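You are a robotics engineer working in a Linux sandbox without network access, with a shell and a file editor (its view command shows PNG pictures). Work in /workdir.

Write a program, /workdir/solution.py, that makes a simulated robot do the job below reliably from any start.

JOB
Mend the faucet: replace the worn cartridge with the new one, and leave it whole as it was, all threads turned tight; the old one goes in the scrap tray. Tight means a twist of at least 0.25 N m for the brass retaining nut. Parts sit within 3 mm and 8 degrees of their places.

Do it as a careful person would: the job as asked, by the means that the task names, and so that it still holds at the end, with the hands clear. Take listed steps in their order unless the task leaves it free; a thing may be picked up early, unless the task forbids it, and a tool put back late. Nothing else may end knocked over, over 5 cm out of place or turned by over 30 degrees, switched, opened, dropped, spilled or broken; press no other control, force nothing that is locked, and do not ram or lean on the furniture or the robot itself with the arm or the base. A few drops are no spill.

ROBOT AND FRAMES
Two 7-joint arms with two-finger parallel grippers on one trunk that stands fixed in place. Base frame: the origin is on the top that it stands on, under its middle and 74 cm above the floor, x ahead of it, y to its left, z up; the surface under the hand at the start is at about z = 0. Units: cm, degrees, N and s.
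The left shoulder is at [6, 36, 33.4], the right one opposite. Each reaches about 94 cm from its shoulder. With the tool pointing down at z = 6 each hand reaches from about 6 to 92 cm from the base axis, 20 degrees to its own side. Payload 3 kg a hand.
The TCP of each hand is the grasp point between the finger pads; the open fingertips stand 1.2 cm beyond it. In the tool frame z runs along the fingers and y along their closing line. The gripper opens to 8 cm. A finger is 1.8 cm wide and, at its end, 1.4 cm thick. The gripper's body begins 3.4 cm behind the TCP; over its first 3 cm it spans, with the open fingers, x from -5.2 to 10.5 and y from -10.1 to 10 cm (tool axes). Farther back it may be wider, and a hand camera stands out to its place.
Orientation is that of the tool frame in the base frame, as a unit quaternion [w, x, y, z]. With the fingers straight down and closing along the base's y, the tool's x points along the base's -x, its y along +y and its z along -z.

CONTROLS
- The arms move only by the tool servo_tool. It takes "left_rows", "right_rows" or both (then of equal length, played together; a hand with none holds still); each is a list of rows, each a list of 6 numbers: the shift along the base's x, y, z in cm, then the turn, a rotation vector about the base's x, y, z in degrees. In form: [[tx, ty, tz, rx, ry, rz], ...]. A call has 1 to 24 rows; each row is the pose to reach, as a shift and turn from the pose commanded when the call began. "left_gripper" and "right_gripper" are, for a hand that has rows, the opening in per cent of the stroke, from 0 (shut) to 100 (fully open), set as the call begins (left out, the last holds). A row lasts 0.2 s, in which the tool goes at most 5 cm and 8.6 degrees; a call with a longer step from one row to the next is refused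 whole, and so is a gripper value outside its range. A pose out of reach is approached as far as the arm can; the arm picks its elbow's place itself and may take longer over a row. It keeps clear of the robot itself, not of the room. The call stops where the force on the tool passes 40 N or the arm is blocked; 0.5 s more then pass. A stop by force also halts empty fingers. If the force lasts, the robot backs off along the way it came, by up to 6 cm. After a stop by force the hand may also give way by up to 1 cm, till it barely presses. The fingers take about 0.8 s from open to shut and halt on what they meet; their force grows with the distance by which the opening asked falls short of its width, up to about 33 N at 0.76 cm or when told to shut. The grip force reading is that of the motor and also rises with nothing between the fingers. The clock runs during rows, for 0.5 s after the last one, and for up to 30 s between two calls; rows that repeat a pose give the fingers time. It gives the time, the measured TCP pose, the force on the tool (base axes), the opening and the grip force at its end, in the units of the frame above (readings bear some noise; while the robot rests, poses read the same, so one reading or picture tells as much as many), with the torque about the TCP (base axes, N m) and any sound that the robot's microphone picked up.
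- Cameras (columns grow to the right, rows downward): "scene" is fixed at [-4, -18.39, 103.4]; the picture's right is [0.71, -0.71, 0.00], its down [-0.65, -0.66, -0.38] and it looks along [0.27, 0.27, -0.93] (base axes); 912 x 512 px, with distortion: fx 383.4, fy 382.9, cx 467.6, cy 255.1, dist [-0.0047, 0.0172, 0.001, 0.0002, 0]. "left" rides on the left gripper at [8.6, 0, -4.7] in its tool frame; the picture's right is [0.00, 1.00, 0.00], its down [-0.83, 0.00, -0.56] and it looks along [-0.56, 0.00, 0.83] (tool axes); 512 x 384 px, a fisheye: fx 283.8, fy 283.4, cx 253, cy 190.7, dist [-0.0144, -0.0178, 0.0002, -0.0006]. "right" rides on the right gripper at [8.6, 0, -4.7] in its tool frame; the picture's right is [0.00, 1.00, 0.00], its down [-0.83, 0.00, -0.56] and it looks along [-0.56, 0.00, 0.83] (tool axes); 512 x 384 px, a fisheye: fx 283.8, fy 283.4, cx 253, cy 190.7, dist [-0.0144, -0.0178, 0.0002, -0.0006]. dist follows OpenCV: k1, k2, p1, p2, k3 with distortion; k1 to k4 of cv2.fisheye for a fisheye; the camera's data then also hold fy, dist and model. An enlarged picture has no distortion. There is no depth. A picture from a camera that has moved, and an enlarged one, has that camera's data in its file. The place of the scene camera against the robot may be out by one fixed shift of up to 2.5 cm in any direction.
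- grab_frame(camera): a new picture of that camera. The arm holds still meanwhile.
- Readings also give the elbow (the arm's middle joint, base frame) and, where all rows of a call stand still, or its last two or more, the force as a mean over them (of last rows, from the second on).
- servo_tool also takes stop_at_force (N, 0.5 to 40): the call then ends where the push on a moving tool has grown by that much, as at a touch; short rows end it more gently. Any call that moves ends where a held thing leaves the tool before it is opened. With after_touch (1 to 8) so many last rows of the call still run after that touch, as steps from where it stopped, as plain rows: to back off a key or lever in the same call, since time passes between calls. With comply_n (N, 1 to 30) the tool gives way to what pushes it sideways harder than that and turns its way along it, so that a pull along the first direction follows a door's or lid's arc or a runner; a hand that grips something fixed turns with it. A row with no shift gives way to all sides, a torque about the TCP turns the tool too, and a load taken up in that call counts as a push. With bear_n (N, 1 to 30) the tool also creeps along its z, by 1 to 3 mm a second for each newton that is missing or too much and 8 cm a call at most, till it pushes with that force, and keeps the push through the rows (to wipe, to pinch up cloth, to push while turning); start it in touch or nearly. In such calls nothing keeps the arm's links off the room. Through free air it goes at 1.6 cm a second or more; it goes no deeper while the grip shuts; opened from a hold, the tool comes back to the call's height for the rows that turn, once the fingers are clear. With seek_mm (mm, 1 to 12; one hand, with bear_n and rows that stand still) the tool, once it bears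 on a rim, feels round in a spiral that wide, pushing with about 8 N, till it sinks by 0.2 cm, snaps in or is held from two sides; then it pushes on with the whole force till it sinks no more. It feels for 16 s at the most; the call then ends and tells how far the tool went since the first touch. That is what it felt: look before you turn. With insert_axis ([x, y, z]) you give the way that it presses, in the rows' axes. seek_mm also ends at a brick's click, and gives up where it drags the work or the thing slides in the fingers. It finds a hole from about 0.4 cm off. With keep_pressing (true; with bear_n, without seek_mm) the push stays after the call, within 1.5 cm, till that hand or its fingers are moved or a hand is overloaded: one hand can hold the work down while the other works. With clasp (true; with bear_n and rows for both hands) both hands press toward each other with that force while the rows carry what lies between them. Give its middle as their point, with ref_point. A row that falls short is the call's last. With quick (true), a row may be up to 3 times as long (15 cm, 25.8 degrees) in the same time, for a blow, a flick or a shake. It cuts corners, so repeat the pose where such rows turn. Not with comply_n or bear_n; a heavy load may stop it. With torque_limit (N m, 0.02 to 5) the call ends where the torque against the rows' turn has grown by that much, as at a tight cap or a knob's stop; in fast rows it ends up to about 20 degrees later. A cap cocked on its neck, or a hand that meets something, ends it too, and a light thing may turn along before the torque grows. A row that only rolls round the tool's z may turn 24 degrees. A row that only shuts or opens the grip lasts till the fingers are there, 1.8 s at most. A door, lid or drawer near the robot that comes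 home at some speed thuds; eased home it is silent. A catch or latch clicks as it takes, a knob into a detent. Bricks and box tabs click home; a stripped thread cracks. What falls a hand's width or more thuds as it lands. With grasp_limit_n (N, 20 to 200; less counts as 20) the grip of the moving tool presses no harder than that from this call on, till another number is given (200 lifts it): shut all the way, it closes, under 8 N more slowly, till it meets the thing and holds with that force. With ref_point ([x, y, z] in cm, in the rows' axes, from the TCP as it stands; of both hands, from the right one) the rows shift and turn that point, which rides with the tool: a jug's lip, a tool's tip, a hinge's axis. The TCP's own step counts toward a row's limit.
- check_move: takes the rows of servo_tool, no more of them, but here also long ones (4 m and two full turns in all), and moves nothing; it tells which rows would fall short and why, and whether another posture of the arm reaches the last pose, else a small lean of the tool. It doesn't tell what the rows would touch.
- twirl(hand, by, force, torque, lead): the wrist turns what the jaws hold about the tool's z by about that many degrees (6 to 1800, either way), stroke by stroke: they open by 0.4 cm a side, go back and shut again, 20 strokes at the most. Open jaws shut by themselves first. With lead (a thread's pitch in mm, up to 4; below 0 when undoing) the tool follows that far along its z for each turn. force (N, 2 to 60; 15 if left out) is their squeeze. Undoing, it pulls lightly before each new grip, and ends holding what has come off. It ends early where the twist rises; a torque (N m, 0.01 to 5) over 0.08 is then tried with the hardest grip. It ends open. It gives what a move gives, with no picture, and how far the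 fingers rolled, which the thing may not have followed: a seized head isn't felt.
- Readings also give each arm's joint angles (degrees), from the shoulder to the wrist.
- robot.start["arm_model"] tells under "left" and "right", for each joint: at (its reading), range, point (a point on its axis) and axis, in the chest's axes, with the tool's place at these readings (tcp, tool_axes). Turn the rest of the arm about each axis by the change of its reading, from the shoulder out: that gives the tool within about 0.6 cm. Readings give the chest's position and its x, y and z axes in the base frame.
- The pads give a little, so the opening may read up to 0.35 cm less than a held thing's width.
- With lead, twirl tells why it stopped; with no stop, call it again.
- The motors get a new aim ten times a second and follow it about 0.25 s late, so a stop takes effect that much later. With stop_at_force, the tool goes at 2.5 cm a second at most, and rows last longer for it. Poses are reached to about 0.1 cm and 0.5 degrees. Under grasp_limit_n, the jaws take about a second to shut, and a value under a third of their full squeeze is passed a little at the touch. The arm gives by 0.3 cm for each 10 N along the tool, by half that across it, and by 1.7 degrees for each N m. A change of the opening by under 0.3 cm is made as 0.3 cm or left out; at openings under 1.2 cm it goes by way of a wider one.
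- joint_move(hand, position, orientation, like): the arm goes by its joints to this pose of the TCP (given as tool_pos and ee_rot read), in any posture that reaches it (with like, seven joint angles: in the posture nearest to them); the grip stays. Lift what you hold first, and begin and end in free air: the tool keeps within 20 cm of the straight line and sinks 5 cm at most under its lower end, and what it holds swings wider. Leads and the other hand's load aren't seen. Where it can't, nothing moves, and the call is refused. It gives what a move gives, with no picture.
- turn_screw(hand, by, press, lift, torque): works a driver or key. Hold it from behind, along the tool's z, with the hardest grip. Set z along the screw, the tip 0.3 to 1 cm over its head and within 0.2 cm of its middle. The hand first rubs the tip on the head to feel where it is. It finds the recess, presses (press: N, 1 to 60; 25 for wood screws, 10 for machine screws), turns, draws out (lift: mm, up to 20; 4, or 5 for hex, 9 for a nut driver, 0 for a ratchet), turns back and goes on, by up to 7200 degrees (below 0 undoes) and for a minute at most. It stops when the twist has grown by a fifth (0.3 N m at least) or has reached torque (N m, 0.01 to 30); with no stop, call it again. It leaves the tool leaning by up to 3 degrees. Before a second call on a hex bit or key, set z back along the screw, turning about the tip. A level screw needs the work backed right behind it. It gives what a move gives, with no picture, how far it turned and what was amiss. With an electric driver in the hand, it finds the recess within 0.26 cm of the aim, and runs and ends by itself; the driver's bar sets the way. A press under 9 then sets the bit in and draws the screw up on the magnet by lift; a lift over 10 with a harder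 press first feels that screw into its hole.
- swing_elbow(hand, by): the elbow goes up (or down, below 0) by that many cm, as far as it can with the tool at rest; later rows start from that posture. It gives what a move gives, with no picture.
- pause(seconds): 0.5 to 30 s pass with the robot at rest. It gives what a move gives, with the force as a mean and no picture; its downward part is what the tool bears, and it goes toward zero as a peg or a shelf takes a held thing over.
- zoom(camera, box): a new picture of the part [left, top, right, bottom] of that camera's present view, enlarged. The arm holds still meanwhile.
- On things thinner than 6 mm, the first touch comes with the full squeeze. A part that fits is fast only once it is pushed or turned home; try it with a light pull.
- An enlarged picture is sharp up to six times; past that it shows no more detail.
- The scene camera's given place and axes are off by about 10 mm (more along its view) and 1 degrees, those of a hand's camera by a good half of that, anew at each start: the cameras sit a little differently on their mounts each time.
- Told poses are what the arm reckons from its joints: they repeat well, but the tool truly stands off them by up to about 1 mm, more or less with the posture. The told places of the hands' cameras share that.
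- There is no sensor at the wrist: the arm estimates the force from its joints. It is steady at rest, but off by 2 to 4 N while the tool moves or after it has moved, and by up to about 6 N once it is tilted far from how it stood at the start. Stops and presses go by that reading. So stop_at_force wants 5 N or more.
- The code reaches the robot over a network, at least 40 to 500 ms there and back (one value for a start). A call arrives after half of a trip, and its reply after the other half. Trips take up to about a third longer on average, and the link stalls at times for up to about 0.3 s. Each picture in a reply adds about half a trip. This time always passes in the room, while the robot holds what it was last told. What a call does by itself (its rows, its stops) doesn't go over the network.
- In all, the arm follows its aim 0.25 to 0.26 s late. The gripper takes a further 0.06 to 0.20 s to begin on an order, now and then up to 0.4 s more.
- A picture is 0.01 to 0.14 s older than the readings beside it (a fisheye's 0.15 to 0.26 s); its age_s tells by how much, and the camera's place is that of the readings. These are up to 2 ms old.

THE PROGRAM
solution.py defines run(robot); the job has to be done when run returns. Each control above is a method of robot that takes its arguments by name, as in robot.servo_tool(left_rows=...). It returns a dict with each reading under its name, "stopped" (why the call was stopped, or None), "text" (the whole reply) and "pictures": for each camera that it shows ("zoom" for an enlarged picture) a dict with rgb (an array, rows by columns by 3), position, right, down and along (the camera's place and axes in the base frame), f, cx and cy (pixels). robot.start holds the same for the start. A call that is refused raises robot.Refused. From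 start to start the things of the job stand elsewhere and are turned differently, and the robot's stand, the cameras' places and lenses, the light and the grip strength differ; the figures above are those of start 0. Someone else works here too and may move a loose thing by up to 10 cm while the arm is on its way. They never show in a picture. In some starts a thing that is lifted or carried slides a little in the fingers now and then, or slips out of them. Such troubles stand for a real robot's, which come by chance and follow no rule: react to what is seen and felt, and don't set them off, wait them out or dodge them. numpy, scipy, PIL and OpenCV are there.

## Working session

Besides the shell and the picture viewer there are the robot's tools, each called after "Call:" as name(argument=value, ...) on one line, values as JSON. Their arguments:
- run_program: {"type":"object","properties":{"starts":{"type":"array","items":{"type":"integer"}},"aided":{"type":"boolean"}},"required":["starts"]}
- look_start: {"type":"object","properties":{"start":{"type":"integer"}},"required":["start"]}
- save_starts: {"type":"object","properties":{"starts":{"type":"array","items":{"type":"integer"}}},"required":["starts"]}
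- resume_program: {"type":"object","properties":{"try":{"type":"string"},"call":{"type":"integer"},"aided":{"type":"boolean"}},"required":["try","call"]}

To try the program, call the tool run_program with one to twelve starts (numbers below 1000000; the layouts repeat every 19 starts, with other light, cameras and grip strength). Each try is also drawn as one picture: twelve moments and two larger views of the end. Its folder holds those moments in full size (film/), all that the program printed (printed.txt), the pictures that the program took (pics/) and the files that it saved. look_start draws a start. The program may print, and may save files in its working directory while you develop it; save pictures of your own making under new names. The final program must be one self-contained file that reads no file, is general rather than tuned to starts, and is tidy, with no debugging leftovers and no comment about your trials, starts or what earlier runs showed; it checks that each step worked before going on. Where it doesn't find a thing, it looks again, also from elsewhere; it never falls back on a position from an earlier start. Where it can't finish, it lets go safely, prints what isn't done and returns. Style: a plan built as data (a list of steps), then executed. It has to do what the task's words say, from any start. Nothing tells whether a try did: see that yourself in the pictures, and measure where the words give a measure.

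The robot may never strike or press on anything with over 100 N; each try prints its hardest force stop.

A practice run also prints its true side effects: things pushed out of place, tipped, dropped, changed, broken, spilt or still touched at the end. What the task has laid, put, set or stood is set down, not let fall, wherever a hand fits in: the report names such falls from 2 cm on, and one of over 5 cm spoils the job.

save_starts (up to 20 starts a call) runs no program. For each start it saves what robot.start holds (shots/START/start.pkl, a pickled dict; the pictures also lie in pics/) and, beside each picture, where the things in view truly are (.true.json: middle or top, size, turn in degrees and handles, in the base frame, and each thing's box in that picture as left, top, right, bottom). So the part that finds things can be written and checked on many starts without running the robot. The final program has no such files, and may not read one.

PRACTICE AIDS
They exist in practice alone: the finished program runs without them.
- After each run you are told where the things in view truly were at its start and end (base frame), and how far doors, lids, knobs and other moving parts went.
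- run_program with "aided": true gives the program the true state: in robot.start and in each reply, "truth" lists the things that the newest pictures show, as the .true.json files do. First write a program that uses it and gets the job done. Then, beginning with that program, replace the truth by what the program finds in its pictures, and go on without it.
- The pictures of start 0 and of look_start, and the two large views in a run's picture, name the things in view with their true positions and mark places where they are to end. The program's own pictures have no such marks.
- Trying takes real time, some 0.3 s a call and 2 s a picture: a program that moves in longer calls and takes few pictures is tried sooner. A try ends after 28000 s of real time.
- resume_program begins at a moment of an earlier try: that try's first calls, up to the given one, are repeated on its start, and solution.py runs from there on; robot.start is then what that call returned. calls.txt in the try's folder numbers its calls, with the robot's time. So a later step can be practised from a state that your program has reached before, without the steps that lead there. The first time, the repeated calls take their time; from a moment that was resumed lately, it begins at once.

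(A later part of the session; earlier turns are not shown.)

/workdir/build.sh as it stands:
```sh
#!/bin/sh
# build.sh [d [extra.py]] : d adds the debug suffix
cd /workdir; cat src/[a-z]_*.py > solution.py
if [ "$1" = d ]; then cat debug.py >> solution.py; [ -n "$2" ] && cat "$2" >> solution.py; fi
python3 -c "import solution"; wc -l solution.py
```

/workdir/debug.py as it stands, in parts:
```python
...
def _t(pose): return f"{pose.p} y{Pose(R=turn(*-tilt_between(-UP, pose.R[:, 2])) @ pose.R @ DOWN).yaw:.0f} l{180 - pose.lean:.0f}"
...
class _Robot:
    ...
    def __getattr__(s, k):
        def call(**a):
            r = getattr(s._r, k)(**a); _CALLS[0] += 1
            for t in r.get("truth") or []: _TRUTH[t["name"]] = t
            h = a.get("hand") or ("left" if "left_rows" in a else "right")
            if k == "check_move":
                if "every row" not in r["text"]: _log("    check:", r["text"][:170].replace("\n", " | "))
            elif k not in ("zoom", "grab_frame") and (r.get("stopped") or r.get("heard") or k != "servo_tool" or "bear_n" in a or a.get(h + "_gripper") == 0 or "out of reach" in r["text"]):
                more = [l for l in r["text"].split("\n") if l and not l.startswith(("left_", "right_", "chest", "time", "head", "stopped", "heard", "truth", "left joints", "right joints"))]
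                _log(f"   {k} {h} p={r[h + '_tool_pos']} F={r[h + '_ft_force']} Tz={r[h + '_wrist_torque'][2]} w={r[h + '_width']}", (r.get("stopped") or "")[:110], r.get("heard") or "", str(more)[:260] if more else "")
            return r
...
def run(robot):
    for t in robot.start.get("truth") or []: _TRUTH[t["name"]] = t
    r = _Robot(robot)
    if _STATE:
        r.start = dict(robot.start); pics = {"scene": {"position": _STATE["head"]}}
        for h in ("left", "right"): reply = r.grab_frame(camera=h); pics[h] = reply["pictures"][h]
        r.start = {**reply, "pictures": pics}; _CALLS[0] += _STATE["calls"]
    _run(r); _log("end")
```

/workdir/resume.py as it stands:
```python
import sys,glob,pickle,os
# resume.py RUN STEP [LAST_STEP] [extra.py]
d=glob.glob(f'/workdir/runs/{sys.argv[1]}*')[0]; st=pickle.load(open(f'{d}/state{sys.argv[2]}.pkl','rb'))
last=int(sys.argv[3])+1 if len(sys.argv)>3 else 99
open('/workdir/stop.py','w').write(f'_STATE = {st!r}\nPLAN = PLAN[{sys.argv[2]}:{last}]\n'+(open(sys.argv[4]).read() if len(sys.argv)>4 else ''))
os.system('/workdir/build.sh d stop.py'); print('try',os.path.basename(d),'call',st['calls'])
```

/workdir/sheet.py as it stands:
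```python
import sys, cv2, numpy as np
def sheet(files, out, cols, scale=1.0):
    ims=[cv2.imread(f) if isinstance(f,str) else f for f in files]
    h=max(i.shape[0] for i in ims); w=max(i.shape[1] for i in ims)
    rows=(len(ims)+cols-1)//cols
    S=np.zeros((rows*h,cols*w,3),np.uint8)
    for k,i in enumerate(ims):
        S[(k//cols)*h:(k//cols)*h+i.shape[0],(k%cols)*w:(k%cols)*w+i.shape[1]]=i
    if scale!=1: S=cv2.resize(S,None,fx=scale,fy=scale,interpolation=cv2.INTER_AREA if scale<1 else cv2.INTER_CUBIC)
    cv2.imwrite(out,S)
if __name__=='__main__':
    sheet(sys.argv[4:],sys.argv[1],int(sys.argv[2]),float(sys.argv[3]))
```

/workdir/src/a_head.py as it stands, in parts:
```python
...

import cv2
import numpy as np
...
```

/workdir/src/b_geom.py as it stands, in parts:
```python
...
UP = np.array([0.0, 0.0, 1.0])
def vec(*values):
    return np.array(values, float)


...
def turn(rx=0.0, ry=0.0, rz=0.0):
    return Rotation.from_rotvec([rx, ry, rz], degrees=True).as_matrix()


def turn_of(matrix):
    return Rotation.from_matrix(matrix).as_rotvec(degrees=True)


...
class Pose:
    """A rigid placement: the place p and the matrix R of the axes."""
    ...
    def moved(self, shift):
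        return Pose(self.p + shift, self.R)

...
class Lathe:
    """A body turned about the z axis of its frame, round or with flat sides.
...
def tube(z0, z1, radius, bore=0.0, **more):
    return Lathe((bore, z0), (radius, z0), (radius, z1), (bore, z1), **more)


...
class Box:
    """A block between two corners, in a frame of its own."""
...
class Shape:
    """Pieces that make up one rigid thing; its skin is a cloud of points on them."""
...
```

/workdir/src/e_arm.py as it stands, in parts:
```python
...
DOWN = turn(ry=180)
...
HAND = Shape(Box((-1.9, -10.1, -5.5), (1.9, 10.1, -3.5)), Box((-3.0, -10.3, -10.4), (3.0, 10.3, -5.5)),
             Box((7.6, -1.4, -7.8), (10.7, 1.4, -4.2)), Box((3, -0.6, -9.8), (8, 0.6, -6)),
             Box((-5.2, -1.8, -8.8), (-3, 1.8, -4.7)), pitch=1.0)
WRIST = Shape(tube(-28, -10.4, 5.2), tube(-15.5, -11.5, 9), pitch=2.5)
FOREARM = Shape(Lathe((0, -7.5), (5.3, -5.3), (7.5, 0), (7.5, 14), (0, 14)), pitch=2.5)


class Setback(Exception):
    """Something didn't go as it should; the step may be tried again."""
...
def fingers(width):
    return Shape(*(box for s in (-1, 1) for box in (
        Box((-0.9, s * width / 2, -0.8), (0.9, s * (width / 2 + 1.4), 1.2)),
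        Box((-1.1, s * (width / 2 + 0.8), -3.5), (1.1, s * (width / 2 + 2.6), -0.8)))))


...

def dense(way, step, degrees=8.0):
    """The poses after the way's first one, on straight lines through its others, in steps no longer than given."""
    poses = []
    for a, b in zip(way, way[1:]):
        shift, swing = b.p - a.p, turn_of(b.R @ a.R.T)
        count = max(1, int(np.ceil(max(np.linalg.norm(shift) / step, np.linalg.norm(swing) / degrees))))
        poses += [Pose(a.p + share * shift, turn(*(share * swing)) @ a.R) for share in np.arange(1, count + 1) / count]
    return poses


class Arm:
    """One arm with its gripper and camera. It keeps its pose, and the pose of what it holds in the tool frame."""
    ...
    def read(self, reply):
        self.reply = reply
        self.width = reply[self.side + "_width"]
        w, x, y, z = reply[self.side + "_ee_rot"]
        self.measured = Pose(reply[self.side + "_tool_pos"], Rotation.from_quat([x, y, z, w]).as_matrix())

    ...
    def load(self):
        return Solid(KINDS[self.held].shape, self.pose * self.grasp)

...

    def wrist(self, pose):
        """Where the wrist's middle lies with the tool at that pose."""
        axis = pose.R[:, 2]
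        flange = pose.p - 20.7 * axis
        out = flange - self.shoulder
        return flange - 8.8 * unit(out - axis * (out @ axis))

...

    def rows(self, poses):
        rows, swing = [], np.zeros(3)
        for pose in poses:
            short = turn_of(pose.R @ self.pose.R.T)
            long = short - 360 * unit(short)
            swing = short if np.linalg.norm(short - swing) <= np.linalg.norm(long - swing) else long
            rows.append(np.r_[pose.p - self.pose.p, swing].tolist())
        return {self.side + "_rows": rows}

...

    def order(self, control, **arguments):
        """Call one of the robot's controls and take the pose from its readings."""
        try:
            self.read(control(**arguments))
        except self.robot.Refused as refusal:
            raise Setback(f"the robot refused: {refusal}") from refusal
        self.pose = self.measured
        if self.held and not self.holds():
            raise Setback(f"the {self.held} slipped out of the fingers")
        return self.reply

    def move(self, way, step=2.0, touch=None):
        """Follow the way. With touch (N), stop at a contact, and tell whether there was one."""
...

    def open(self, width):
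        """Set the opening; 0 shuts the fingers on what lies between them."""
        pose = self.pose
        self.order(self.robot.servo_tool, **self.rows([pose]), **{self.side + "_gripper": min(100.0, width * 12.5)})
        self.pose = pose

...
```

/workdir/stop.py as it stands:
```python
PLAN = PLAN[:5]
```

View /workdir/runs/017_start3/film.png

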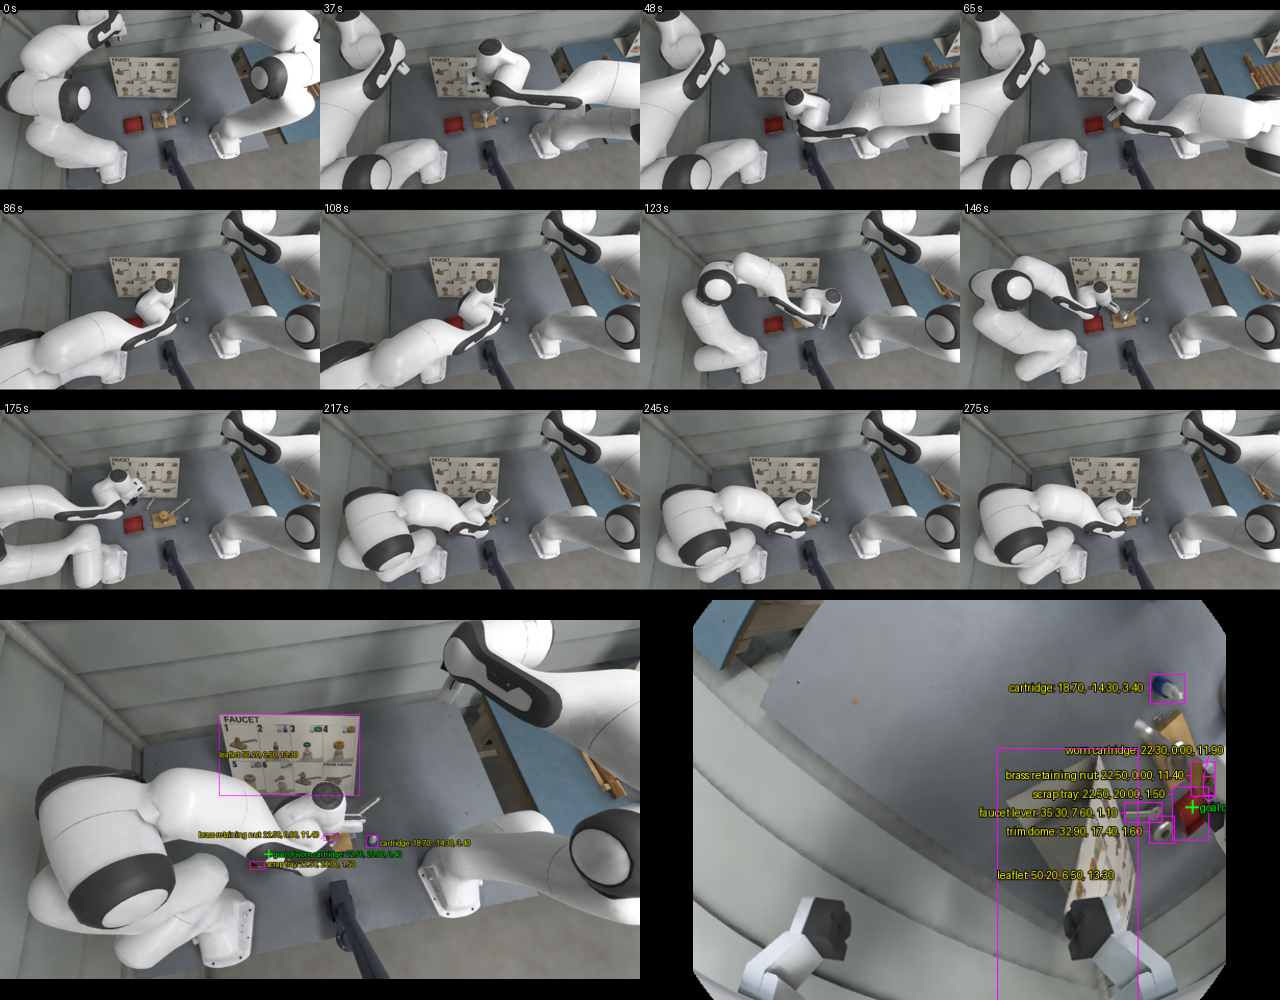

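```bash
cd /workdir && python3 - <<'E'
s=open('debug.py').read()
s=s.replace('''            if k == "check_move":''','''            if k not in ("check_move", "zoom", "grab_frame"):
                w, x, y, z = r[h + "_ee_rot"]; P = Pose(r[h + "_tool_pos"], Rotation.from_quat([x, y, z, w]).as_matrix())
                open("trace.txt", "a").write(f"{_CALLS[0]} t{r['time_s']:.0f} {k[:5]} {h} {_t(P)} w{r[h + '_width']} J{r[h + '_joint angles']} E{r[h + '_elbow']} F{r[h + '_ft_force']} T{r[h + '_wrist_torque']}\\n")
            if k == "check_move":''')
open('debug.py','w').write(s)
E
python3 resume.py 017 3 6; cat kin.py
```

```text
1477 solution.py
try 017_start3 call 44
import numpy as np, pickle
from scipy.spatial.transform import Rotation as Rot
from scipy.optimize import least_squares
np.set_printoptions(precision=2, suppress=True, linewidth=160)
st=pickle.load(open('/workdir/shots/1/start.pkl','rb'))
def fk(h,q):
    m=st['arm_model'][h]; R=np.eye(3); t=np.array([0,0,33.4]); pts=[]
    for a,p,ax,v in zip(m['at'],m['point'],m['axis'],q):
        p=np.array(p); pts.append(R@p+t); r=Rot.from_rotvec(np.array(ax)*(v-a),degrees=True).as_matrix(); t=t+R@(p-r@p); R=R@r
    return R@m['tcp']+t, R@np.array(m['tool_axes']).T, np.array(pts)
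if __name__=='__main__':
    for h in('left','right'):
        p,R,pts=fk(h,np.zeros(7)); print(h,p,R,pts,sep='\n')
        m=st['arm_model'][h]
        for i in range(7):
            q=np.zeros(7); q[i]=1; print(Rot.from_matrix(fk(h,q)[1]@R.T).as_rotvec(degrees=True),end=' ')
    print(fk('right',[-44.1, -71.3, 67.1, 172.2, 64.9, 74.4, -126.6])[0],fk('right',[68.8, -14.9, 3.7, 159.2, 1.5, 35.5, -178.7])[0])
```

Call:
resume_program(try="017_start3", call=44, aided=true)

```text
start 3: the program crashed; ended at 73 s after 2 calls; force stops 0; side effects: none; picture: runs/018_start3/film.png
truly, at the start (base frame, cm): cartridge middle [18.7, -14.3, 3.4], turned -109.0 degrees; faucet lever middle [19.2, 0.0, 14.8], turned -90.0 degrees; trim dome middle [22.5, 0.0, 11.9], turned -90.0 degrees; scrap tray top [22.5, 20.0, 0.4], turned -90.0 degrees; leaflet middle [50.2, 6.5, 13.3], turned -102.0 degrees
truly, at the end (base frame, cm): cartridge middle [18.7, -14.3, 3.4], turned -109.0 degrees; faucet lever middle [19.2, 0.0, 14.8], turned -90.0 degrees; trim dome middle [22.5, 0.0, 11.9], turned -90.0 degrees; scrap tray top [22.5, 20.0, 0.4], turned -90.0 degrees; scrap tray middle [22.5, 20.0, 1.5], turned -90.0 degrees; leaflet middle [50.2, 6.5, 13.3], turned -102.0 degrees
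Traceback (most recent call last):
  File "solution.py", line 1475, in run
    _run(r); _log("end")
    ~~~~^^^
  File "solution.py", line 1388, in run
    job = Job(robot)
  File "solution.py", line 1114, in __init__
    self.pilot = Pilot(robot, self.room)
                 ~~~~~^^^^^^^^^^^^^^^^^^
  File "solution.py", line 729, in __init__
    self.arms = [Arm(robot, side) for side in ("right", "left")]
                 ~~~^^^^^^^^^^^^^
  File "solution.py", line 589, in __init__
    self.read(robot.start)
    ~~~~~~~~~^^^^^^^^^^^^^
  File "solution.py", line 595, in read
    self.width = reply[self.side + "_width"]
                 ~~~~~^^^^^^^^^^^^^^^^^^^^^^
KeyError: 'right_width'
```

```bash
cd /workdir && python3 - <<'E'
s=open('debug.py').read()
s=s.replace('''r.start = {**reply, "pictures": pics}; _CALLS''','''r.start = {**robot.pause(seconds=0.5), "pictures": pics}; _CALLS[0] += 1; _CALLS''')
open('debug.py','w').write(s)
E
python3 resume.py 017 3 6
```

```text
1477 solution.py
try 017_start3 call 44
```

Call:
resume_program(try="017_start3", call=44, aided=true)

```text
start 3: the program crashed; ended at 115 s after 39 calls; force stops 0; side effects: none; picture: runs/019_start3/film.png
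truly, at the start (base frame, cm): cartridge middle [18.7, -14.3, 3.4], turned -109.0 degrees; faucet lever middle [19.2, 0.0, 14.8], turned -90.0 degrees; trim dome middle [22.5, 0.0, 11.9], turned -90.0 degrees; scrap tray top [22.5, 20.0, 0.4], turned -90.0 degrees; leaflet middle [50.2, 6.5, 13.3], turned -102.0 degrees
truly, at the end (base frame, cm): cartridge middle [18.7, -14.3, 3.4], turned -109.0 degrees; faucet lever middle [19.2, 0.0, 14.8], turned -90.0 degrees; trim dome middle [22.5, 0.0, 11.9], turned -90.0 degrees; scrap tray top [22.5, 20.0, 0.4], turned -90.0 degrees; scrap tray middle [22.5, 20.0, 1.5], turned -90.0 degrees; leaflet middle [50.2, 6.5, 13.3], turned -102.0 degrees
[47 6s] STEP 3 calibrate the left camera
[83 72s]  mount [-0.    0.56  0.85] [ 0.99 -0.09 -0.31] views 10 lens [ 8.55  0.06 -4.71] grey [-0.02  0.01]
[83 72s] STEP 4 find the new cartridge
[83 72s]   j001 new cartridge: None sup 0.00 
Traceback (most recent call last):
  File "solution.py", line 1475, in run
    _run(r); _log("end")
    ~~~~^^^
  File "solution.py", line 1390, in run
    if not carry_out(job, step):
           ~~~~~~~~~^^^^^^^^^^^
  File "solution.py", line 1448, in carry_out
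    return _carry(job, step)
  File "solution.py", line 1380, in carry_out
    step.action(job, step.thing)
    ~~~~~~~~~~~^^^^^^^^^^^^^^^^^
  File "solution.py", line 1173, in find
    match = self.eyes.spot(self.overview, name, vec(24, -5, 0), 30, 0.4, [UPRIGHT])
  File "solution.py", line 872, in spot
    match = self.judge(views, name, guesses, ANYHOW if kind.grips else STANDING, 2 * step)
  File "solution.py", line 1423, in _judge2
    cv2.imwrite(f"j{_N[0]:03d}.jpg", np.hstack(ims))
                                     ~~~~~~~~~^^^^^
ValueError: need at least one array to concatenate
```

```bash
cd /workdir && cut -c1-190 runs/019*/trace.txt
```

```text
49 t78 servo right [ 46.01 -38.05  39.91] y45 l0 w7.99 J[8.8, -28.9, -10.1, 137.0, -5.0, 71.6, -43.2] E[-1.78, -38.7, 65.02] F[-0.8, 0.5, -0.2] T[-0.03, -0.25, -0.08]
51 t83 servo left [23.19  1.3  28.74] y-120 l0 w7.99 J[41.7, -26.8, 21.5, 151.0, 12.0, 54.8, -66.0] E[-1.5, 38.59, 65.07] F[-0.3, -2.1, 2.3] T[0.18, -0.02, 0.05]
54 t86 servo left [22.55 -0.23 24.06] y-90 l0 w7.99 J[36.1, -20.8, 30.3, 152.7, 14.1, 46.3, -34.9] E[-0.19, 35.31, 65.5] F[-0.4, -1.0, 4.3] T[0.13, -0.09, 0.14]
57 t88 servo left [22.48 -0.3  19.57] y-90 l0 w7.99 J[35.1, -14.3, 32.2, 155.2, 12.6, 37.3, -33.9] E[2.63, 32.99, 65.69] F[-0.8, -0.3, 1.1] T[-0.08, -0.09, 0.1]
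60 t90 servo left [26.63 -4.19 24.1 ] y-90 l0 w7.99 J[31.9, -10.3, 31.0, 143.3, 7.2, 46.0, -32.3] E[4.79, 31.68, 65.81] F[-2.0, -1.6, 2.4] T[0.14, -0.14, 0.15]
63 t92 servo left [18.5   1.8  24.14] y-90 l0 w7.99 J[39.6, -28.7, 32.0, 158.2, 20.1, 48.3, -35.1] E[-3.79, 38.4, 64.49] F[0.2, -3.2, 1.6] T[0.4, 0.02, 0.07]
66 t96 servo left [22.45 -0.26 20.08] y-150 l0 w7.99 J[45.3, -13.7, 21.3, 154.8, 7.9, 38.5, -90.2] E[3.9, 33.9, 65.9] F[-0.5, -1.5, 2.5] T[0.23, -0.13, 0.04]
69 t99 servo left [22.51 -0.25 20.14] y150 l0 w7.99 J[53.2, -13.3, 12.9, 155.0, 5.2, 38.1, -148.4] E[4.92, 34.5, 66.0] F[-0.2, -1.8, 0.3] T[0.17, -0.01, -0.01]
72 t102 servo left [18.35 -0.14 26.08] y180 l0 w7.99 J[52.0, -24.9, 19.6, 154.3, 10.6, 49.6, -117.1] E[-0.01, 39.19, 65.3] F[1.1, -2.5, 2.1] T[0.29, 0.13, -0.05]
75 t108 servo left [22.41 -0.23 23.11] y-30 l0 w7.99 J[19.4, -24.7, 48.0, 152.8, 24.9, 47.0, 17.1] E[-3.81, 32.9, 64.41] F[-0.5, -2.6, 2.2] T[0.35, -0.11, 0.22]
76 t109 servo left [22.42 -0.24 20.17] y-30 l0 w7.99 J[17.5, -19.8, 50.9, 154.3, 23.5, 40.8, 18.4] E[-1.5, 31.61, 64.89] F[-0.3, -2.5, 2.1] T[0.25, -0.16, 0.17]
79 t112 servo left [26.54 -0.16 26.09] y0 l0 w7.99 J[10.8, -25.8, 49.3, 147.6, 24.8, 52.7, 41.6] E[-3.9, 31.5, 64.2] F[-2.7, -2.7, 1.7] T[0.29, -0.31, 0.15]
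82 t114 servo left [22.47 -0.07 20.13] y30 l0 w7.99 J[6.2, -26.4, 62.9, 153.6, 34.2, 44.7, 70.5] E[-5.4, 29.89, 63.4] F[-0.3, -2.3, 2.9] T[0.28, 0.02, 0.13]
```

```bash
cd /workdir && python3 - <<'E'
s=open('debug.py').read()
s=s.replace('''    cv2.imwrite(f"j{_N''','''    if ims: cv2.imwrite(f"j{_N''')
open('debug.py','w').write(s)
E
python3 resume.py 017 5 6
```

```text
1477 solution.py
try 017_start3 call 86
```

Call:
resume_program(try="017_start3", call=86, aided=true)

```text
start 3: the program ran to its end; ended at 188 s after 44 calls; force stops 0; side effects: pressed on patio siding with the arm or base; picture: runs/020_start3/film.png
truly, at the start (base frame, cm): cartridge middle [18.7, -14.3, 3.4], turned -109.0 degrees; faucet lever middle [19.2, 0.0, 14.8], turned -90.0 degrees; trim dome middle [22.5, 0.0, 11.9], turned -90.0 degrees; scrap tray top [22.5, 20.0, 0.4], turned -90.0 degrees; leaflet middle [50.2, 6.5, 13.3], turned -102.0 degrees
truly, at the end (base frame, cm): cartridge middle [18.7, -14.3, 3.4], turned -109.0 degrees; faucet lever middle [35.3, 7.6, 1.1], turned 45.0 degrees; brass retaining nut middle [22.5, 0.0, 11.2], turned -90.0 degrees; trim dome middle [32.9, 17.3, 1.6], turned -134.0 degrees; worn cartridge middle [22.3, 0.0, 11.9], turned -90.0 degrees; scrap tray top [22.5, 20.0, 0.4], turned -90.0 degrees; scrap tray middle [22.5, 20.0, 1.5], turned -90.0 degrees; leaflet middle [50.2, 6.5, 13.3], turned -102.0 degrees
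[89 66s] STEP 5 take off the lever
[91 67s]  plan lever (2 calls): left w3.8 pick [22.43 -0.06 15.3 ] y180 l4 -> [33.  10.   1.4] y-45 l0
[95 74s]   j001 lever: [22.56  0.14 13.88] y0.4 l4.3 sup 0.85 err [ 0.03  0.1  -0.06] yaw 0
[98 80s]    servo_tool left p=[22.36, 0.01, 15.27] F=[-0.6, -0.6, 2.5] Tz=0.09 w=3.77   
[104 99s]   j002 lever: [32.96 10.02  4.1 ] y134.0 l0.3 sup 0.70 err [-0.09  0.17  0.  ] yaw 0
[106 106s]    servo_tool left p=[32.96, 9.89, 1.36] F=[-1.1, -1.0, 2.6] Tz=0.07 w=3.77 stopped in row 8 (left hand): the force on the tool changed by as much as was asked; the commanded pose now li  
[109 112s]   j003 lever: [32.97 10.04 -0.02] y133.8 l0.1 sup 0.80 err [-0.08  0.09 -0.02] yaw -1
[109 112s] STEP 6 take off the dome
[111 115s]  plan dome (2 calls): left w6.05 pick [22.52 -0.06 12.2 ] y-105 l0 -> [33.  17.5  1.8] y-150 l0
[115 121s]   j004 dome: [22.52  0.22 10.41] y-0.2 l0.2 sup 0.84 err [0.03 0.22 0.06] yaw -0
[118 129s]    servo_tool left p=[22.47, 0.11, 12.23] F=[-2.8, -0.2, 2.1] Tz=0.23 w=6.1   
[119 132s]    servo_tool left p=[22.56, 0.12, 13.05] F=[0.7, -1.2, 0.7] Tz=-0.07 w=6.1  pop 
[122 145s]    servo_tool left p=[32.84, 16.44, 19.34] F=[-1.2, 0.1, 0.7] Tz=0.06 w=6.1 stopped in row 12 (left hand): the arm was blocked (forearm on something outside); the commanded pose is now t  ['the left forearm leant on something, up to 399 N', 'hardest press of base, trunk or arm so far: 399 N', 'stops so far: 1']
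take off the dome: the left arm fell short: stopped in row 12 (left hand): the arm was blocked (forearm on something outside); the commanded pose is now the measured one
[125 154s]   j005 dome: [33.04 17.44  4.03] y-44.2 l1.3 sup 0.78 err [ 0.12  0.11 -0.02] yaw -0
[127 164s]    servo_tool left p=[32.9, 17.32, 1.87] F=[-0.4, -1.9, 2.2] Tz=0.04 w=6.1 stopped in row 10 (left hand): the force on the tool changed by as much as was asked; the commanded pose now l  ['hardest press of base, trunk or arm so far: 399 N', 'stops so far: 1']
[130 169s]   j006 dome: [32.93 17.44  0.02] y-44.2 l0.4 sup 0.78 err [ 0.03  0.12 -0.03] yaw -0
The faucet is mended.
[130 169s] end
```

```bash
cd /workdir && cut -c1-190 runs/020*/trace.txt
```

```text
92 t127 servo left [ 20.07 -12.28  14.16] y-120 l0 w5.4 J[-1.0, 39.4, 73.8, 132.9, -53.9, 49.2, -9.7] E[27.99, 28.5, 56.3] F[0.1, -2.4, 2.1] T[0.29, 0.09, 0.03]
94 t130 servo left [22.47 -0.08 19.25] y180 l4 w5.4 J[-38.5, 49.7, 102.3, 151.2, -62.9, 62.5, -69.3] E[29.02, 43.99, 55.2] F[-0.4, -1.4, 1.6] T[0.15, -0.05, 0.06]
96 t132 servo left [22.41  0.01 19.31] y-179 l4 w5.4 J[-38.8, 49.7, 102.6, 151.4, -62.7, 62.5, -68.4] E[28.9, 44.11, 55.21] F[0.0, -1.7, 1.3] T[0.07, -0.05, -0.06]
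97 t134 servo left [22.36  0.   15.27] y-179 l4 w5.4 J[-33.9, 47.3, 94.0, 151.9, -68.0, 56.9, -65.8] E[29.51, 41.89, 55.2] F[-0.5, -0.9, 2.5] T[0.04, -0.08, 0.09]
98 t136 servo left [22.36  0.01 15.27] y-179 l4 w3.77 J[-33.9, 47.3, 94.0, 151.9, -68.0, 56.9, -65.8] E[29.5, 41.88, 55.3] F[-0.6, -0.6, 2.5] T[0.04, -0.08, 0.09]
99 t138 servo left [22.35  0.03 16.08] y-179 l4 w3.77 J[-35.1, 47.7, 95.9, 151.9, -66.8, 58.0, -66.4] E[29.41, 42.4, 55.28] F[-0.3, -1.5, 0.4] T[0.13, 0.0, -0.04]
100 t139 servo left [22.39  0.04 19.35] y-179 l4 w3.77 J[-39.0, 49.4, 102.8, 151.5, -62.5, 62.3, -68.6] E[28.8, 44.11, 55.4] F[-1.9, -2.6, -1.4] T[0.23, -0.21, 0.12]
102 t145 servo left [33.    9.93 12.31] y-45 l0 w3.77 J[-56.4, 26.3, 90.4, 157.0, -52.0, 34.5, 35.3] E[20.6, 43.09, 61.78] F[-0.2, -2.2, 1.7] T[0.3, -0.01, 0.1]
103 t146 servo left [32.94  9.86  5.44] y-45 l0 w3.77 J[-27.2, 27.6, 57.6, 153.3, -66.2, 25.5, 45.8] E[25.69, 38.31, 59.39] F[-0.6, -1.5, 0.9] T[0.19, -0.09, 0.09]
105 t149 servo left [33.    9.91  2.11] y-44 l0 w3.77 J[-19.6, 33.3, 47.9, 149.9, -76.0, 24.5, 53.6] E[28.69, 37.6, 56.79] F[-1.7, -2.1, 1.1] T[0.27, -0.18, 0.09]
106 t151 servo left [32.96  9.89  1.36] y-44 l0 w3.77 J[-18.2, 34.6, 46.2, 149.1, -78.1, 24.4, 55.2] E[29.39, 37.41, 56.2] F[-1.1, -1.0, 2.6] T[0.25, -0.1, 0.07]
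107 t152 servo left [32.96  9.89  1.35] y-44 l0 w5.38 J[-18.2, 34.6, 46.2, 149.1, -78.1, 24.4, 55.2] E[29.39, 37.41, 56.2] F[-1.2, -1.4, 2.3] T[0.26, -0.12, 0.08]
108 t154 servo left [33.    9.88  5.45] y-44 l0 w5.38 J[-26.6, 27.0, 56.8, 153.4, -64.9, 24.5, 45.6] E[25.49, 38.0, 59.51] F[-1.2, -1.3, -1.2] T[0.1, -0.03, 0.05]
112 t157 servo left [33.    9.88  5.45] y-44 l0 w7.67 J[-26.6, 27.0, 56.8, 153.4, -64.9, 24.5, 45.6] E[25.49, 38.0, 59.51] F[-1.2, -1.2, -1.2] T[0.09, -0.03, 0.05]
114 t160 servo left [22.5  -0.07 16.16] y-105 l0 w7.67 J[-39.1, 33.0, 98.0, 152.9, -50.3, 44.6, -3.9] E[23.79, 39.89, 60.51] F[-0.6, -0.3, 1.5] T[0.14, -0.01, 0.04]
116 t162 servo left [22.51  0.1  16.27] y-105 l0 w7.67 J[-39.8, 33.4, 98.5, 153.1, -50.5, 45.0, -4.4] E[23.78, 40.21, 60.5] F[-0.9, -0.6, 1.3] T[0.06, -0.12, 0.08]
117 t165 servo left [22.52  0.09 12.24] y-105 l0 w7.67 J[-28.8, 29.5, 85.0, 153.0, -54.0, 37.4, -2.3] E[24.09, 36.6, 60.6] F[0.2, -1.5, 1.9] T[0.17, 0.11, 0.22]
118 t166 servo left [22.47  0.11 12.23] y-105 l0 w6.1 J[-28.8, 29.5, 85.0, 153.1, -53.9, 37.4, -2.4] E[24.2, 36.62, 60.5] F[-2.8, -0.2, 2.1] T[0.1, 0.09, 0.23]
119 t168 servo left [22.56  0.12 13.05] y-105 l0 w6.1 J[-31.4, 30.0, 88.1, 153.1, -52.8, 38.8, -3.2] E[24.0, 37.32, 60.6] F[0.7, -1.2, 0.7] T[0.1, -0.01, -0.07]
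120 t170 servo left [22.54  0.09 16.28] y-105 l0 w6.1 J[-39.9, 33.1, 98.6, 153.1, -50.0, 44.8, -4.8] E[23.72, 40.09, 60.51] F[-1.0, -2.2, 1.5] T[0.17, -0.2, 0.0]
122 t175 servo left [32.84 16.44 19.34] y-149 l0 w6.1 J[-92.1, 40.6, 120.4, 163.7, -47.0, 50.6, -79.4] E[12.5, 53.71, 60.09] F[-1.2, 0.1, 0.7] T[0.18, -0.08, 0.06]
124 t179 servo left [32.98 17.31  5.92] y-149 l1 w6.1 J[-34.6, 15.5, 54.3, 162.9, -57.0, 14.2, -74.3] E[20.59, 37.89, 62.6] F[0.3, -1.7, 1.9] T[0.31, 0.05, 0.1]
126 t182 servo left [32.89 17.35  2.7 ] y-149 l2 w6.1 J[-23.8, 23.7, 40.3, 158.2, -72.7, 14.5, -62.7] E[25.1, 38.62, 59.81] F[0.3, -2.1, 2.8] T[0.38, 0.0, 0.09]
127 t184 servo left [32.9  17.32  1.87] y-149 l2 w6.1 J[-21.8, 25.6, 37.9, 156.9, -76.4, 14.6, -59.7] E[26.0, 38.62, 59.11] F[-0.4, -1.9, 2.2] T[0.19, -0.1, 0.04]
128 t186 servo left [32.9  17.32  1.86] y-149 l2 w7.71 J[-21.8, 25.6, 37.9, 156.9, -76.4, 14.6, -59.7] E[26.01, 38.5, 59.11] F[0.1, -1.7, 2.2] T[0.24, 0.0, 0.07]
129 t188 servo left [33.04 17.49  5.88] y-149 l2 w7.71 J[-36.1, 15.9, 55.4, 163.0, -54.0, 14.7, -77.6] E[20.71, 38.3, 62.49] F[0.2, -2.8, 0.1] T[0.44, -0.09, 0.01]
```

```bash
cd /workdir && cat > solution.py <<'E'
import numpy as np
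def run(robot):
    h='left'
    def show(tag,r):
        more=[l for l in r["text"].split("\n") if l and not l.startswith(("left_","right_","chest","time","head","truth"))]
        print(tag,r['time_s'],r[h+'_tool_pos'],r[h+'_ee_rot'],r[h+'_joint angles'],r[h+'_elbow'],more); return r
    r=show('start',robot.pause(seconds=.5))
    r=show('up',robot.servo_tool(left_rows=[[0,0,3*k,0,0,0] for k in range(1,6)]))
    for by in (30,30,-3,30):
        try: r=show(f'swing {by}',robot.swing_elbow(hand=h,by=by))
        except robot.Refused as e: print('refused',e)
    q=r[h+'_joint angles']; like=[q[0]+q[2],0,0,q[3],0,q[5],q[6]]
    r=show('jm',robot.joint_move(hand=h,position=r[h+'_tool_pos'],orientation=r[h+'_ee_rot'],like=like))
    p=np.array(r[h+'_tool_pos'])
    r=show('jm2',robot.joint_move(hand=h,position=(p+[0,-15,0]).tolist(),orientation=r[h+'_ee_rot'],like=r[h+'_joint angles']))
    r=show('jm3',robot.joint_move(hand=h,position=(p+[0,0,0]).tolist(),orientation=[0,0,1,0],like=like))
    r=show('jm4',robot.joint_move(hand=h,position=(p+[0,0,1]).tolist(),orientation=[0,0,1,0],like=like))
E
python3 -c "
import pickle;s=pickle.load(open('shots/3/start.pkl','rb'));print(s['arm_model'])"
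```

```text
{'left': {'at': [8.31, 10.53, 4.97, 103.92, -0.97, 65.61, 13.61], 'range': [[-164.0, 164.0], [-99.0, 99.0], [-164.0, 164.0], [6.0, 174.0], [-164.0, 164.0], [-33.0, 179.0], [-209.0, 119.0]], 'point': [[6.0, 36.0, 0.0], [6.0, 36.0, 0.0], [11.71, 35.17, 31.07], [19.61, 33.29, 29.57], [56.94, 24.4, 21.21], [56.94, 24.4, 21.21], [65.49, 22.33, 10.51]], 'axis': [[0.0, 0.0, -1.0], [0.1446, 0.9895, 0.0], [-0.1808, 0.0264, -0.9832], [0.2282, 0.9735, -0.0158], [-0.885, 0.2142, 0.4133], [0.235, 0.972, -0.0005], [0.0005, 0.0004, 1.0]], 'slides': [False, False, False, False, False, False, False], 'tcp': [65.48, 22.33, 0.51], 'tool_axes': [[-1.0, -0.0003, 0.0005], [-0.0003, 1.0, -0.0004], [-0.0005, -0.0004, -1.0]]}, 'right': {'at': [3.31, -0.69, 0.32, 111.19, 0.0, 69.47, 3.66], 'range': [[-164.0, 164.0], [-99.0, 99.0], [-164.0, 164.0], [6.0, 174.0], [-164.0, 164.0], [-33.0, 179.0], [-209.0, 119.0]], 'point': [[6.0, -36.0, 0.0], [6.0, -36.0, 0.0], [5.62, -36.02, 31.6], [13.85, -35.5, 31.7], [52.63, -33.04, 25.98], [52.63, -33.04, 25.98], [61.42, -32.49, 15.28]], 'axis': [[0.0, 0.0, 1.0], [-0.0577, 0.9983, 0.0], [-0.012, -0.0007, 0.9999], [-0.0633, 0.998, -0.0001], [0.9348, 0.0592, -0.3503], [-0.0633, 0.998, -0.0001], [0.0005, -0.0001, -1.0]], 'slides': [False, False, False, False, False, False, False], 'tcp': [61.43, -32.49, 5.28], 'tool_axes': [[-1.0, 0.0006, -0.0005], [0.0006, 1.0, -0.0001], [0.0005, -0.0001, -1.0]]}}
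```

Call:
resume_program(try="017_start3", call=86)

```text
start 3: the program ran to its end; ended at 142 s after 10 calls; force stops 0; side effects: none; picture: runs/021_start3/film.png
truly, at the start (base frame, cm): cartridge middle [18.7, -14.3, 3.4], turned -109.0 degrees; faucet lever middle [19.2, 0.0, 14.8], turned -90.0 degrees; trim dome middle [22.5, 0.0, 11.9], turned -90.0 degrees; scrap tray top [22.5, 20.0, 0.4], turned -90.0 degrees; leaflet middle [50.2, 6.5, 13.3], turned -102.0 degrees
truly, at the end (base frame, cm): cartridge middle [18.7, -14.3, 3.4], turned -109.0 degrees; faucet lever middle [19.2, 0.0, 14.8], turned -90.0 degrees; trim dome middle [22.5, 0.0, 11.9], turned -90.0 degrees; scrap tray top [22.5, 20.0, 0.4], turned -90.0 degrees; leaflet middle [50.2, 6.5, 13.3], turned -102.0 degrees; scrap tray middle [22.5, 20.0, 1.5], turned -90.0 degrees
start 124.4 [20.05, -12.28, 14.14] [0.0, 0.867, 0.499, 0.001] [-1.0, 39.4, 73.8, 132.9, -53.9, 49.2, -9.7] [28.0, 28.5, 56.31] []
up 126.1 [20.07, -12.3, 29.11] [0.001, 0.867, 0.499, 0.0] [-19.3, 36.6, 100.8, 128.2, -40.0, 65.9, -17.1] [25.31, 34.19, 59.7] ["left joints allow a turn about the tool's z of: [210.0, -160.0]"]
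swing 30 127.7 [20.09, -12.31, 29.16] [0.0, 0.866, 0.5, 0.001] [-42.0, 10.7, 117.4, 130.4, -11.7, 55.2, -37.5] [12.51, 31.99, 65.22] ['left hand out of reach, approached as far as the arm can: row 1']
swing 30 128.7 [20.07, -12.31, 29.18] [0.0, 0.866, 0.5, 0.001] [-42.0, 10.8, 117.3, 130.3, -11.8, 55.3, -37.4] [12.51, 31.99, 65.22] ['left hand out of reach, approached as far as the arm can: row 1']
swing -3 130.1 [20.04, -12.31, 29.15] [0.0, 0.867, 0.499, 0.001] [-23.1, 27.3, 102.1, 129.0, -31.0, 61.1, -23.4] [21.1, 33.7, 62.3] []
swing 30 131.4 [20.06, -12.31, 29.15] [0.0, 0.867, 0.499, 0.001] [-35.4, 13.7, 111.3, 130.2, -15.6, 55.9, -34.6] [14.21, 32.39, 64.81] ['left hand out of reach, approached as far as the arm can: row 1']
jm 135.9 [20.04, -12.31, 29.13] [0.002, 0.867, 0.499, 0.002] [83.6, -5.0, -9.6, 130.7, -1.4, 54.1, -45.3] [7.99, 30.81, 65.58] []
jm2 137.6 [19.99, -27.32, 29.13] [0.0, 0.866, 0.499, 0.004] [78.3, 19.4, -0.7, 98.5, -0.2, 62.3, -42.4] [9.79, 18.09, 60.49] []
jm3 141.0 [20.04, -12.35, 29.08] [0.0, -0.002, 1.0, -0.001] [-8.4, -25.8, 77.5, 129.3, 29.4, 60.1, 52.3] [-4.81, 26.31, 62.6] []
jm4 141.9 [20.06, -12.31, 30.11] [0.001, -0.001, 1.0, -0.002] [-8.3, -28.1, 76.3, 128.4, 31.1, 62.4, 50.8] [-5.89, 26.18, 62.18] []
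```

```bash
cd /workdir && python3 kin.py; cat dev.py
```

```text
left
[ -2.82  36.   124.1 ]
[[ 1. -0. -0.]
 [ 0.  1. -0.]
 [ 0.  0.  1.]]
[[  6.    36.    33.4 ]
 [  6.    36.    33.4 ]
 [  6.    36.    65.  ]
 [ 14.25  36.    65.  ]
 [  5.99  35.99 103.4 ]
 [  5.99  35.99 103.4 ]
 [ -2.81  36.   114.11]]
[-0. -0. -1.] [0. 1. 0.] [ 0. -0. -1.] [-0.  1. -0.] [ 0.  0. -1.] [-0.  1.  0.] [ 0.  0. -1.] right
[ -2.8  -35.99 124.1 ]
[[ 1. -0.  0.]
 [ 0.  1.  0.]
 [-0. -0.  1.]]
[[  6.   -36.    33.4 ]
 [  6.   -36.    33.4 ]
 [  6.   -36.    65.01]
 [ 14.26 -36.    65.  ]
 [  6.01 -36.   103.4 ]
 [  6.01 -36.   103.4 ]
 [ -2.8  -36.   114.1 ]]
[-0.  0.  1.] [0. 1. 0.] [0. 0. 1.] [ 0.  1. -0.] [-0.  0.  1.] [-0.  1. -0.] [0. 0. 1.] [ 32.5  -32.33  18.97] [17.57  0.01 19.01]
import glob, pickle, sys, time
for f in sorted(glob.glob('/workdir/src/[a-z]_*.py')): exec(compile(open(f).read(),f,'exec'))
from sheet import sheet
np.set_printoptions(precision=3, suppress=True, linewidth=170)
def draw(view, solid, others=(), im=None, col=(0,255,255), pitch=.12):
    im=view.rgb[:,:,::-1].copy() if im is None else im
    P,T=outline(solid,view,pitch,[*others,*view.fingers])
    for u in view.project(P):
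        if view.shows(u,0): cv2.circle(im,(int(u[0]*8),int(u[1]*8)),6,col,-1,cv2.LINE_AA,3)
    return im
import types
def J(run,n):
    """a judged moment: (data, views, room, eyes)"""
    d=pickle.load(open(glob.glob(f'/workdir/runs/{run}*')[0]+f'/j{n:03d}.pkl','rb'))
    room=Room((-4,0,100)); room.poses={k:Pose(*v) for k,v in d['room'].items()}; V=[]
    for pic,m,grey,f in d['views']:
        own=[Solid(s,Pose(*p)) for s,p in zip([fingers(round(d['width'],1)),Shape(HAND.pieces[0],pitch=9),KINDS[d['held'] or 'ring'].shape],f)]
        V.append(View({**pic,'rgb':cv2.imdecode(pic['rgb'],1)},Pose(*m),grey,own))
    return d,V,room,Eyes(types.SimpleNamespace(room=room))
```

```bash
cd /workdir && cp -r src src_v1 && python3 - <<'E'
s=open('src/e_arm.py').read()
a=s.index('    def wrist(self, pose):'); b=s.index('    def rows(self, poses):')
s=s[:a]+'''    def links(self, angles):
        """The frames of the elbow, of the forearm at the wrist, and of the tool at these joint angles."""
        j1, j2, j3, j4, j5, j6, j7 = angles * self.sign ** np.arange(1, 8)
        upper_arm = Pose(self.shoulder, turn(rz=j1) @ turn(ry=j2) @ turn(rz=j3))
        elbow = upper_arm * Pose((UPPER_ARM[0], 0, UPPER_ARM[1]), turn(ry=j4))
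        wrist = elbow * Pose((LOWER_ARM[0], 0, LOWER_ARM[1]), turn(rz=j5))
        return elbow, wrist, wrist * Pose(R=turn(ry=j6)) * Pose((TOOL_LINK[0], 0, TOOL_LINK[1]), turn(rz=j7))

    def joints(self, pose):
        """The joint angles that reach the pose with the elbow on top, or None. The last joint's range is scanned."""
        j7 = np.radians(np.arange(LOWEST[6], HIGHEST[6]))
        cos, sin = np.cos(j7)[:, None], self.sign * np.sin(j7)[:, None]
        x6, y6, z6 = cos * pose.R[:, 0] - sin * pose.R[:, 1], sin * pose.R[:, 0] + cos * pose.R[:, 1], pose.R[:, 2]
        out = pose.p - TOOL_LINK[0] * x6 - TOOL_LINK[1] * z6 - self.shoulder
        span, upper, lower = np.linalg.norm(out, axis=1), np.hypot(*UPPER_ARM), np.hypot(*LOWER_ARM)
        j1, slope = np.arctan2(out[:, 1], out[:, 0]), np.arccos(out[:, 2] / span)
        j2 = slope - corner(span, upper, lower) - np.arctan2(*UPPER_ARM)
        j24 = slope + corner(span, lower, upper) - np.arctan2(*LOWER_ARM)
        y4 = np.c_[-np.sin(j1), np.cos(j1), 0 * j1]
        z4 = np.c_[np.cos(j1) * np.sin(j24), np.sin(j1) * np.sin(j24), np.cos(j24)]
        j5 = np.arctan2((np.cross(y4, y6) * z4).sum(axis=1), (y4 * y6).sum(axis=1))
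        j6 = np.arctan2(-(x6 * z4).sum(axis=1), z4 @ z6)
        angles = np.degrees(np.c_[self.sign * j1, j2, 0 * j1, j24 - j2, self.sign * j5, j6, j7])
        skew = (y6 * z4).sum(axis=1)
        fits = (skew[:-1] * skew[1:] <= 0) & ((angles >= LOWEST) & (angles <= HIGHEST)).all(axis=1)[:-1]
        return min(angles[:-1][fits], key=lambda found: abs(found[4]), default=None)

    def strain(self, pose):
        """How awkward the pose is for the arm: 0 if it is easy, infinite if it is out of reach."""
        angles = self.joints(pose)
        if angles is None:
            return np.inf
        margins = np.minimum(angles - LOWEST, HIGHEST - angles)
        return max(0, 12 - margins[3]) / 3 + max(0, 45 - margins[6]) / 20 + max(0, abs(angles[4]) - 60) / 20

    def swing(self, pose):
        """How far the joint that has to turn most is from the pose."""
        angles = self.joints(pose)
        return np.inf if angles is None else abs(angles - self.angles).max()

    def body(self, frames, width, load=None):
        """Points on the arm with its links at these frames, and on the load, which is a solid in the tool frame."""
        elbow, wrist, tool = frames
        cloud = [fingers(round(width, 1)).skin, HAND.skin, WRIST.skin] + ([load.pose(load.shape.skin)] if load else [])
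        return np.r_[tool(np.concatenate(cloud)), wrist(FOREARM.skin * [1, self.sign, 1]), elbow(ELBOW.skin)]

    def body_at(self, pose, width):
        angles = self.joints(pose)
        return None if angles is None else self.body((*self.links(angles)[:2], pose), width)

'''+s[b:]
a=s.index('    def rows(self, poses):'); b=s.index('    def order(self')
s=s[:a]+'''    def rows(self, poses):
        rows = [[*(pose.p - self.pose.p), *turn_of(pose.R @ self.pose.R.T)] for pose in poses]
        return {self.side + "_rows": np.array(rows).tolist()}

'''+s[b:]
s=s.replace('''FOREARM = Shape(Lathe((0, -7.5), (5.3, -5.3), (7.5, 0), (7.5, 14), (0, 14)), pitch=2.5)
''','''FOREARM = Shape(tube(-6, 12.5, 6, frame=Pose(R=turn(rx=-90))), Box((-5, -3, -28), (5, 11, 0)), pitch=3)
ELBOW = Shape(tube(-11, 11, 6.5, frame=Pose(R=turn(rx=90))), pitch=4)

# Each link as its offset across and its length along the arm; the ranges of the joints, less a margin.
UPPER_ARM, LOWER_ARM, TOOL_LINK = (8.25, 31.6), (-8.25, 38.4), (-8.8, 20.7)
LOWEST, HIGHEST = vec(-158, -94, -158, 40, -150, -28, -202), vec(158, 94, 158, 171, 150, 172, 112)
''')
s=s.replace('''def dense(way''','''def corner(a, b, opposite):
    """The angle between two sides of a triangle, in radians."""
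    return np.arccos(np.clip((a * a + b * b - opposite * opposite) / (2 * a * b), -1, 1))


def dense(way''')
s=s.replace('''        self.width = reply[self.side + "_width"]
''','''        self.width, self.angles = reply[self.side + "_width"], vec(*reply[self.side + "_joint angles"])
''')
s=s.replace('''    def open(self, width):''','''    def sweep(self, pose):
        """Go to the pose by the joints, so that the arm ends with its elbow on top."""
        x, y, z, w = Rotation.from_matrix(pose.R).as_quat().tolist()
        stopped = self.order(self.robot.joint_move, hand=self.side, position=pose.p.tolist(),
                             orientation=[w, x, y, z], like=self.joints(pose).tolist())["stopped"]
        if stopped:
            raise Setback(f"the {self.side} arm was stopped on its way: {stopped}")

    def open(self, width):''')
open('src/e_arm.py','w').write(s)
E
cat > t1.py <<'E'
from dev import *
st=pickle.load(open('shots/3/start.pkl','rb'))
rob=types.SimpleNamespace(start=st)
for side in('right','left'):
    a=Arm(rob,side); t=a.links(a.angles); print(t[2].p,a.measured.p,turn_of(t[2].R@a.measured.R.T),t[0].p,st[side+'_elbow'],a.joints(a.measured),a.angles)
    rng=np.random.default_rng(0); t0=time.time(); n=0; worst=0
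    for k in range(1000):
        P=Pose(rng.uniform([5,-30,2],[45,30,30]),turn(rz=rng.uniform(0,360))@DOWN@turn(ry=rng.uniform(-50,40)))
        q=a.joints(P)
        if q is not None: n+=1; worst=max(worst,np.linalg.norm(a.links(q)[2].p-P.p),np.linalg.norm(turn_of(a.links(q)[2].R@P.R.T))/5)
    print(n,worst,time.time()-t0)
a=Arm(rob,'left')
for p in [(8.4,-16.1),(12.2,-23.4),(24.8,-20.9),(13.1,-18.1)]:
    for pitch in (0,15,-15,30,-30):
        print(p,pitch,''.join('.' if a.joints(Pose((*p,6),turn(rz=y)@DOWN@turn(ry=pitch))) is None else 'L' for y in range(0,360,15)))
E
python3 t1.py
```

```text
[ 61.411 -32.514  38.678] [ 61.42 -32.48  38.68] [-0.004 -0.    -0.1  ] [ 13.848 -35.504  65.098] [13.9, -35.51, 65.12] [  3.754  -0.68    0.    111.173   0.264  69.505   3.   ] [  3.3  -0.7   0.3 111.2   0.   69.5   3.7]
695 0.35724456932272786 0.3869359493255615
[65.495 22.309 33.957] [65.49 22.33 33.9 ] [-0.009 -0.041 -0.029] [19.591 33.291 62.973] [19.61, 33.31, 63.0] [ 13.1    10.494  -0.    103.934   0.455  65.568  12.   ] [  8.3  10.5   5.  103.9  -1.   65.6  13.6]
701 0.3442956322017246 0.4001755714416504
(8.4, -16.1) 0 LL...LLLLLLLLLLLLLLLLLLL
(8.4, -16.1) 15 LLLLL.LLLLLLLLLLLLLLLLLL
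(8.4, -16.1) -15 ....LLLLLLLLLLLLLLLLLLLL
(8.4, -16.1) 30 LLLLLLLLLLLLLLLLLLLLLLLL
(8.4, -16.1) -30 ....LLLLLLLLLLLLLLLLLL..
(12.2, -23.4) 0 LL...LLLLLLLLLLLLLLLLLLL
(12.2, -23.4) 15 LLLL..LLLLLLLLLLLLLLLLLL
(12.2, -23.4) -15 L....LLLLLLLLLLLLLLLLLLL
(12.2, -23.4) 30 LLLLLLLLLLLLLLLLLLLLLLLL
(12.2, -23.4) -30 .....LLLLLLLLLLLLLLLL...
(24.8, -20.9) 0 LLL...LLLLLLLLLLLLLLLLLL
(24.8, -20.9) 15 LLLLL..LLLLLLLLLLLLLLLLL
(24.8, -20.9) -15 L.....LLLLLLLLLLLLLLLLLL
(24.8, -20.9) 30 LLLLLLLLLLLLLLLLLLLLLLLL
(24.8, -20.9) -30 .....LLLLLLLLLLLLLLLLL..
(13.1, -18.1) 0 LL....LLLLLLLLLLLLLLLLLL
(13.1, -18.1) 15 LLLLL..LLLLLLLLLLLLLLLLL
(13.1, -18.1) -15 .....LLLLLLLLLLLLLLLLLLL
(13.1, -18.1) 30 LLLLLLLLLLLLLLLLLLLLLLLL
(13.1, -18.1) -30 ....LLLLLLLLLLLLLLLLLL..
```

```bash
cd /workdir && cat > stop.py <<'E'
def run(robot):
    h='left'
    st={**robot.pause(seconds=.5),"pictures":{h:robot.grab_frame(camera=h)["pictures"][h]}}
    class R: start=st; Refused=robot.Refused; joint_move=robot.joint_move; servo_tool=robot.servo_tool
    a=Arm(R,h)
    def go(tag,p,yaw):
        t=a.reply['time_s']; q0=a.angles; P=Pose(p,turn(rz=yaw)@DOWN); q=a.joints(P)
        try: a.sweep(P); print(tag,'dt',round(a.reply['time_s']-t,1),'dq',abs(q-q0).max().round(),a.pose.p,a.angles,a.angles-q)
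        except Setback as e: print(tag,e)
    a.move([a.pose.moved(12*UP)])
    go('reset',(20,-12.3,26),-120)
    go('over',(22.5,0,19.3),-180)
    go('over',(22.5,0,17.7),-180)
    go('around lever',(22.5,0,15.4),-180)
    go('up',(22.5,0,22),-180)
    go('side',(25,12,22),-90)
    go('side low',(28,12,12),-90)
    go('side low',(28,12,2),-90)
    go('side low',(28,12,12),-90)
    go('up',(28,12,24),-90)
    go('far',(20,-25,24),-90)
    go('far',(12.2,-23.4,24),-90)
    go('far',(12.2,-23.4,8),-90)
    go('far',(12.2,-23.4,24),-90)
    go('far',(8.4,-16.1,24),-90)
    go('far',(8.4,-16.1,8),-90)
E
cat src/[a-e]_*.py stop.py > solution.py; sed -i 's/^import cv2/import cv2, numpy; numpy.set_printoptions(precision=1,suppress=True)/' solution.py
```

```text
(no output)
```

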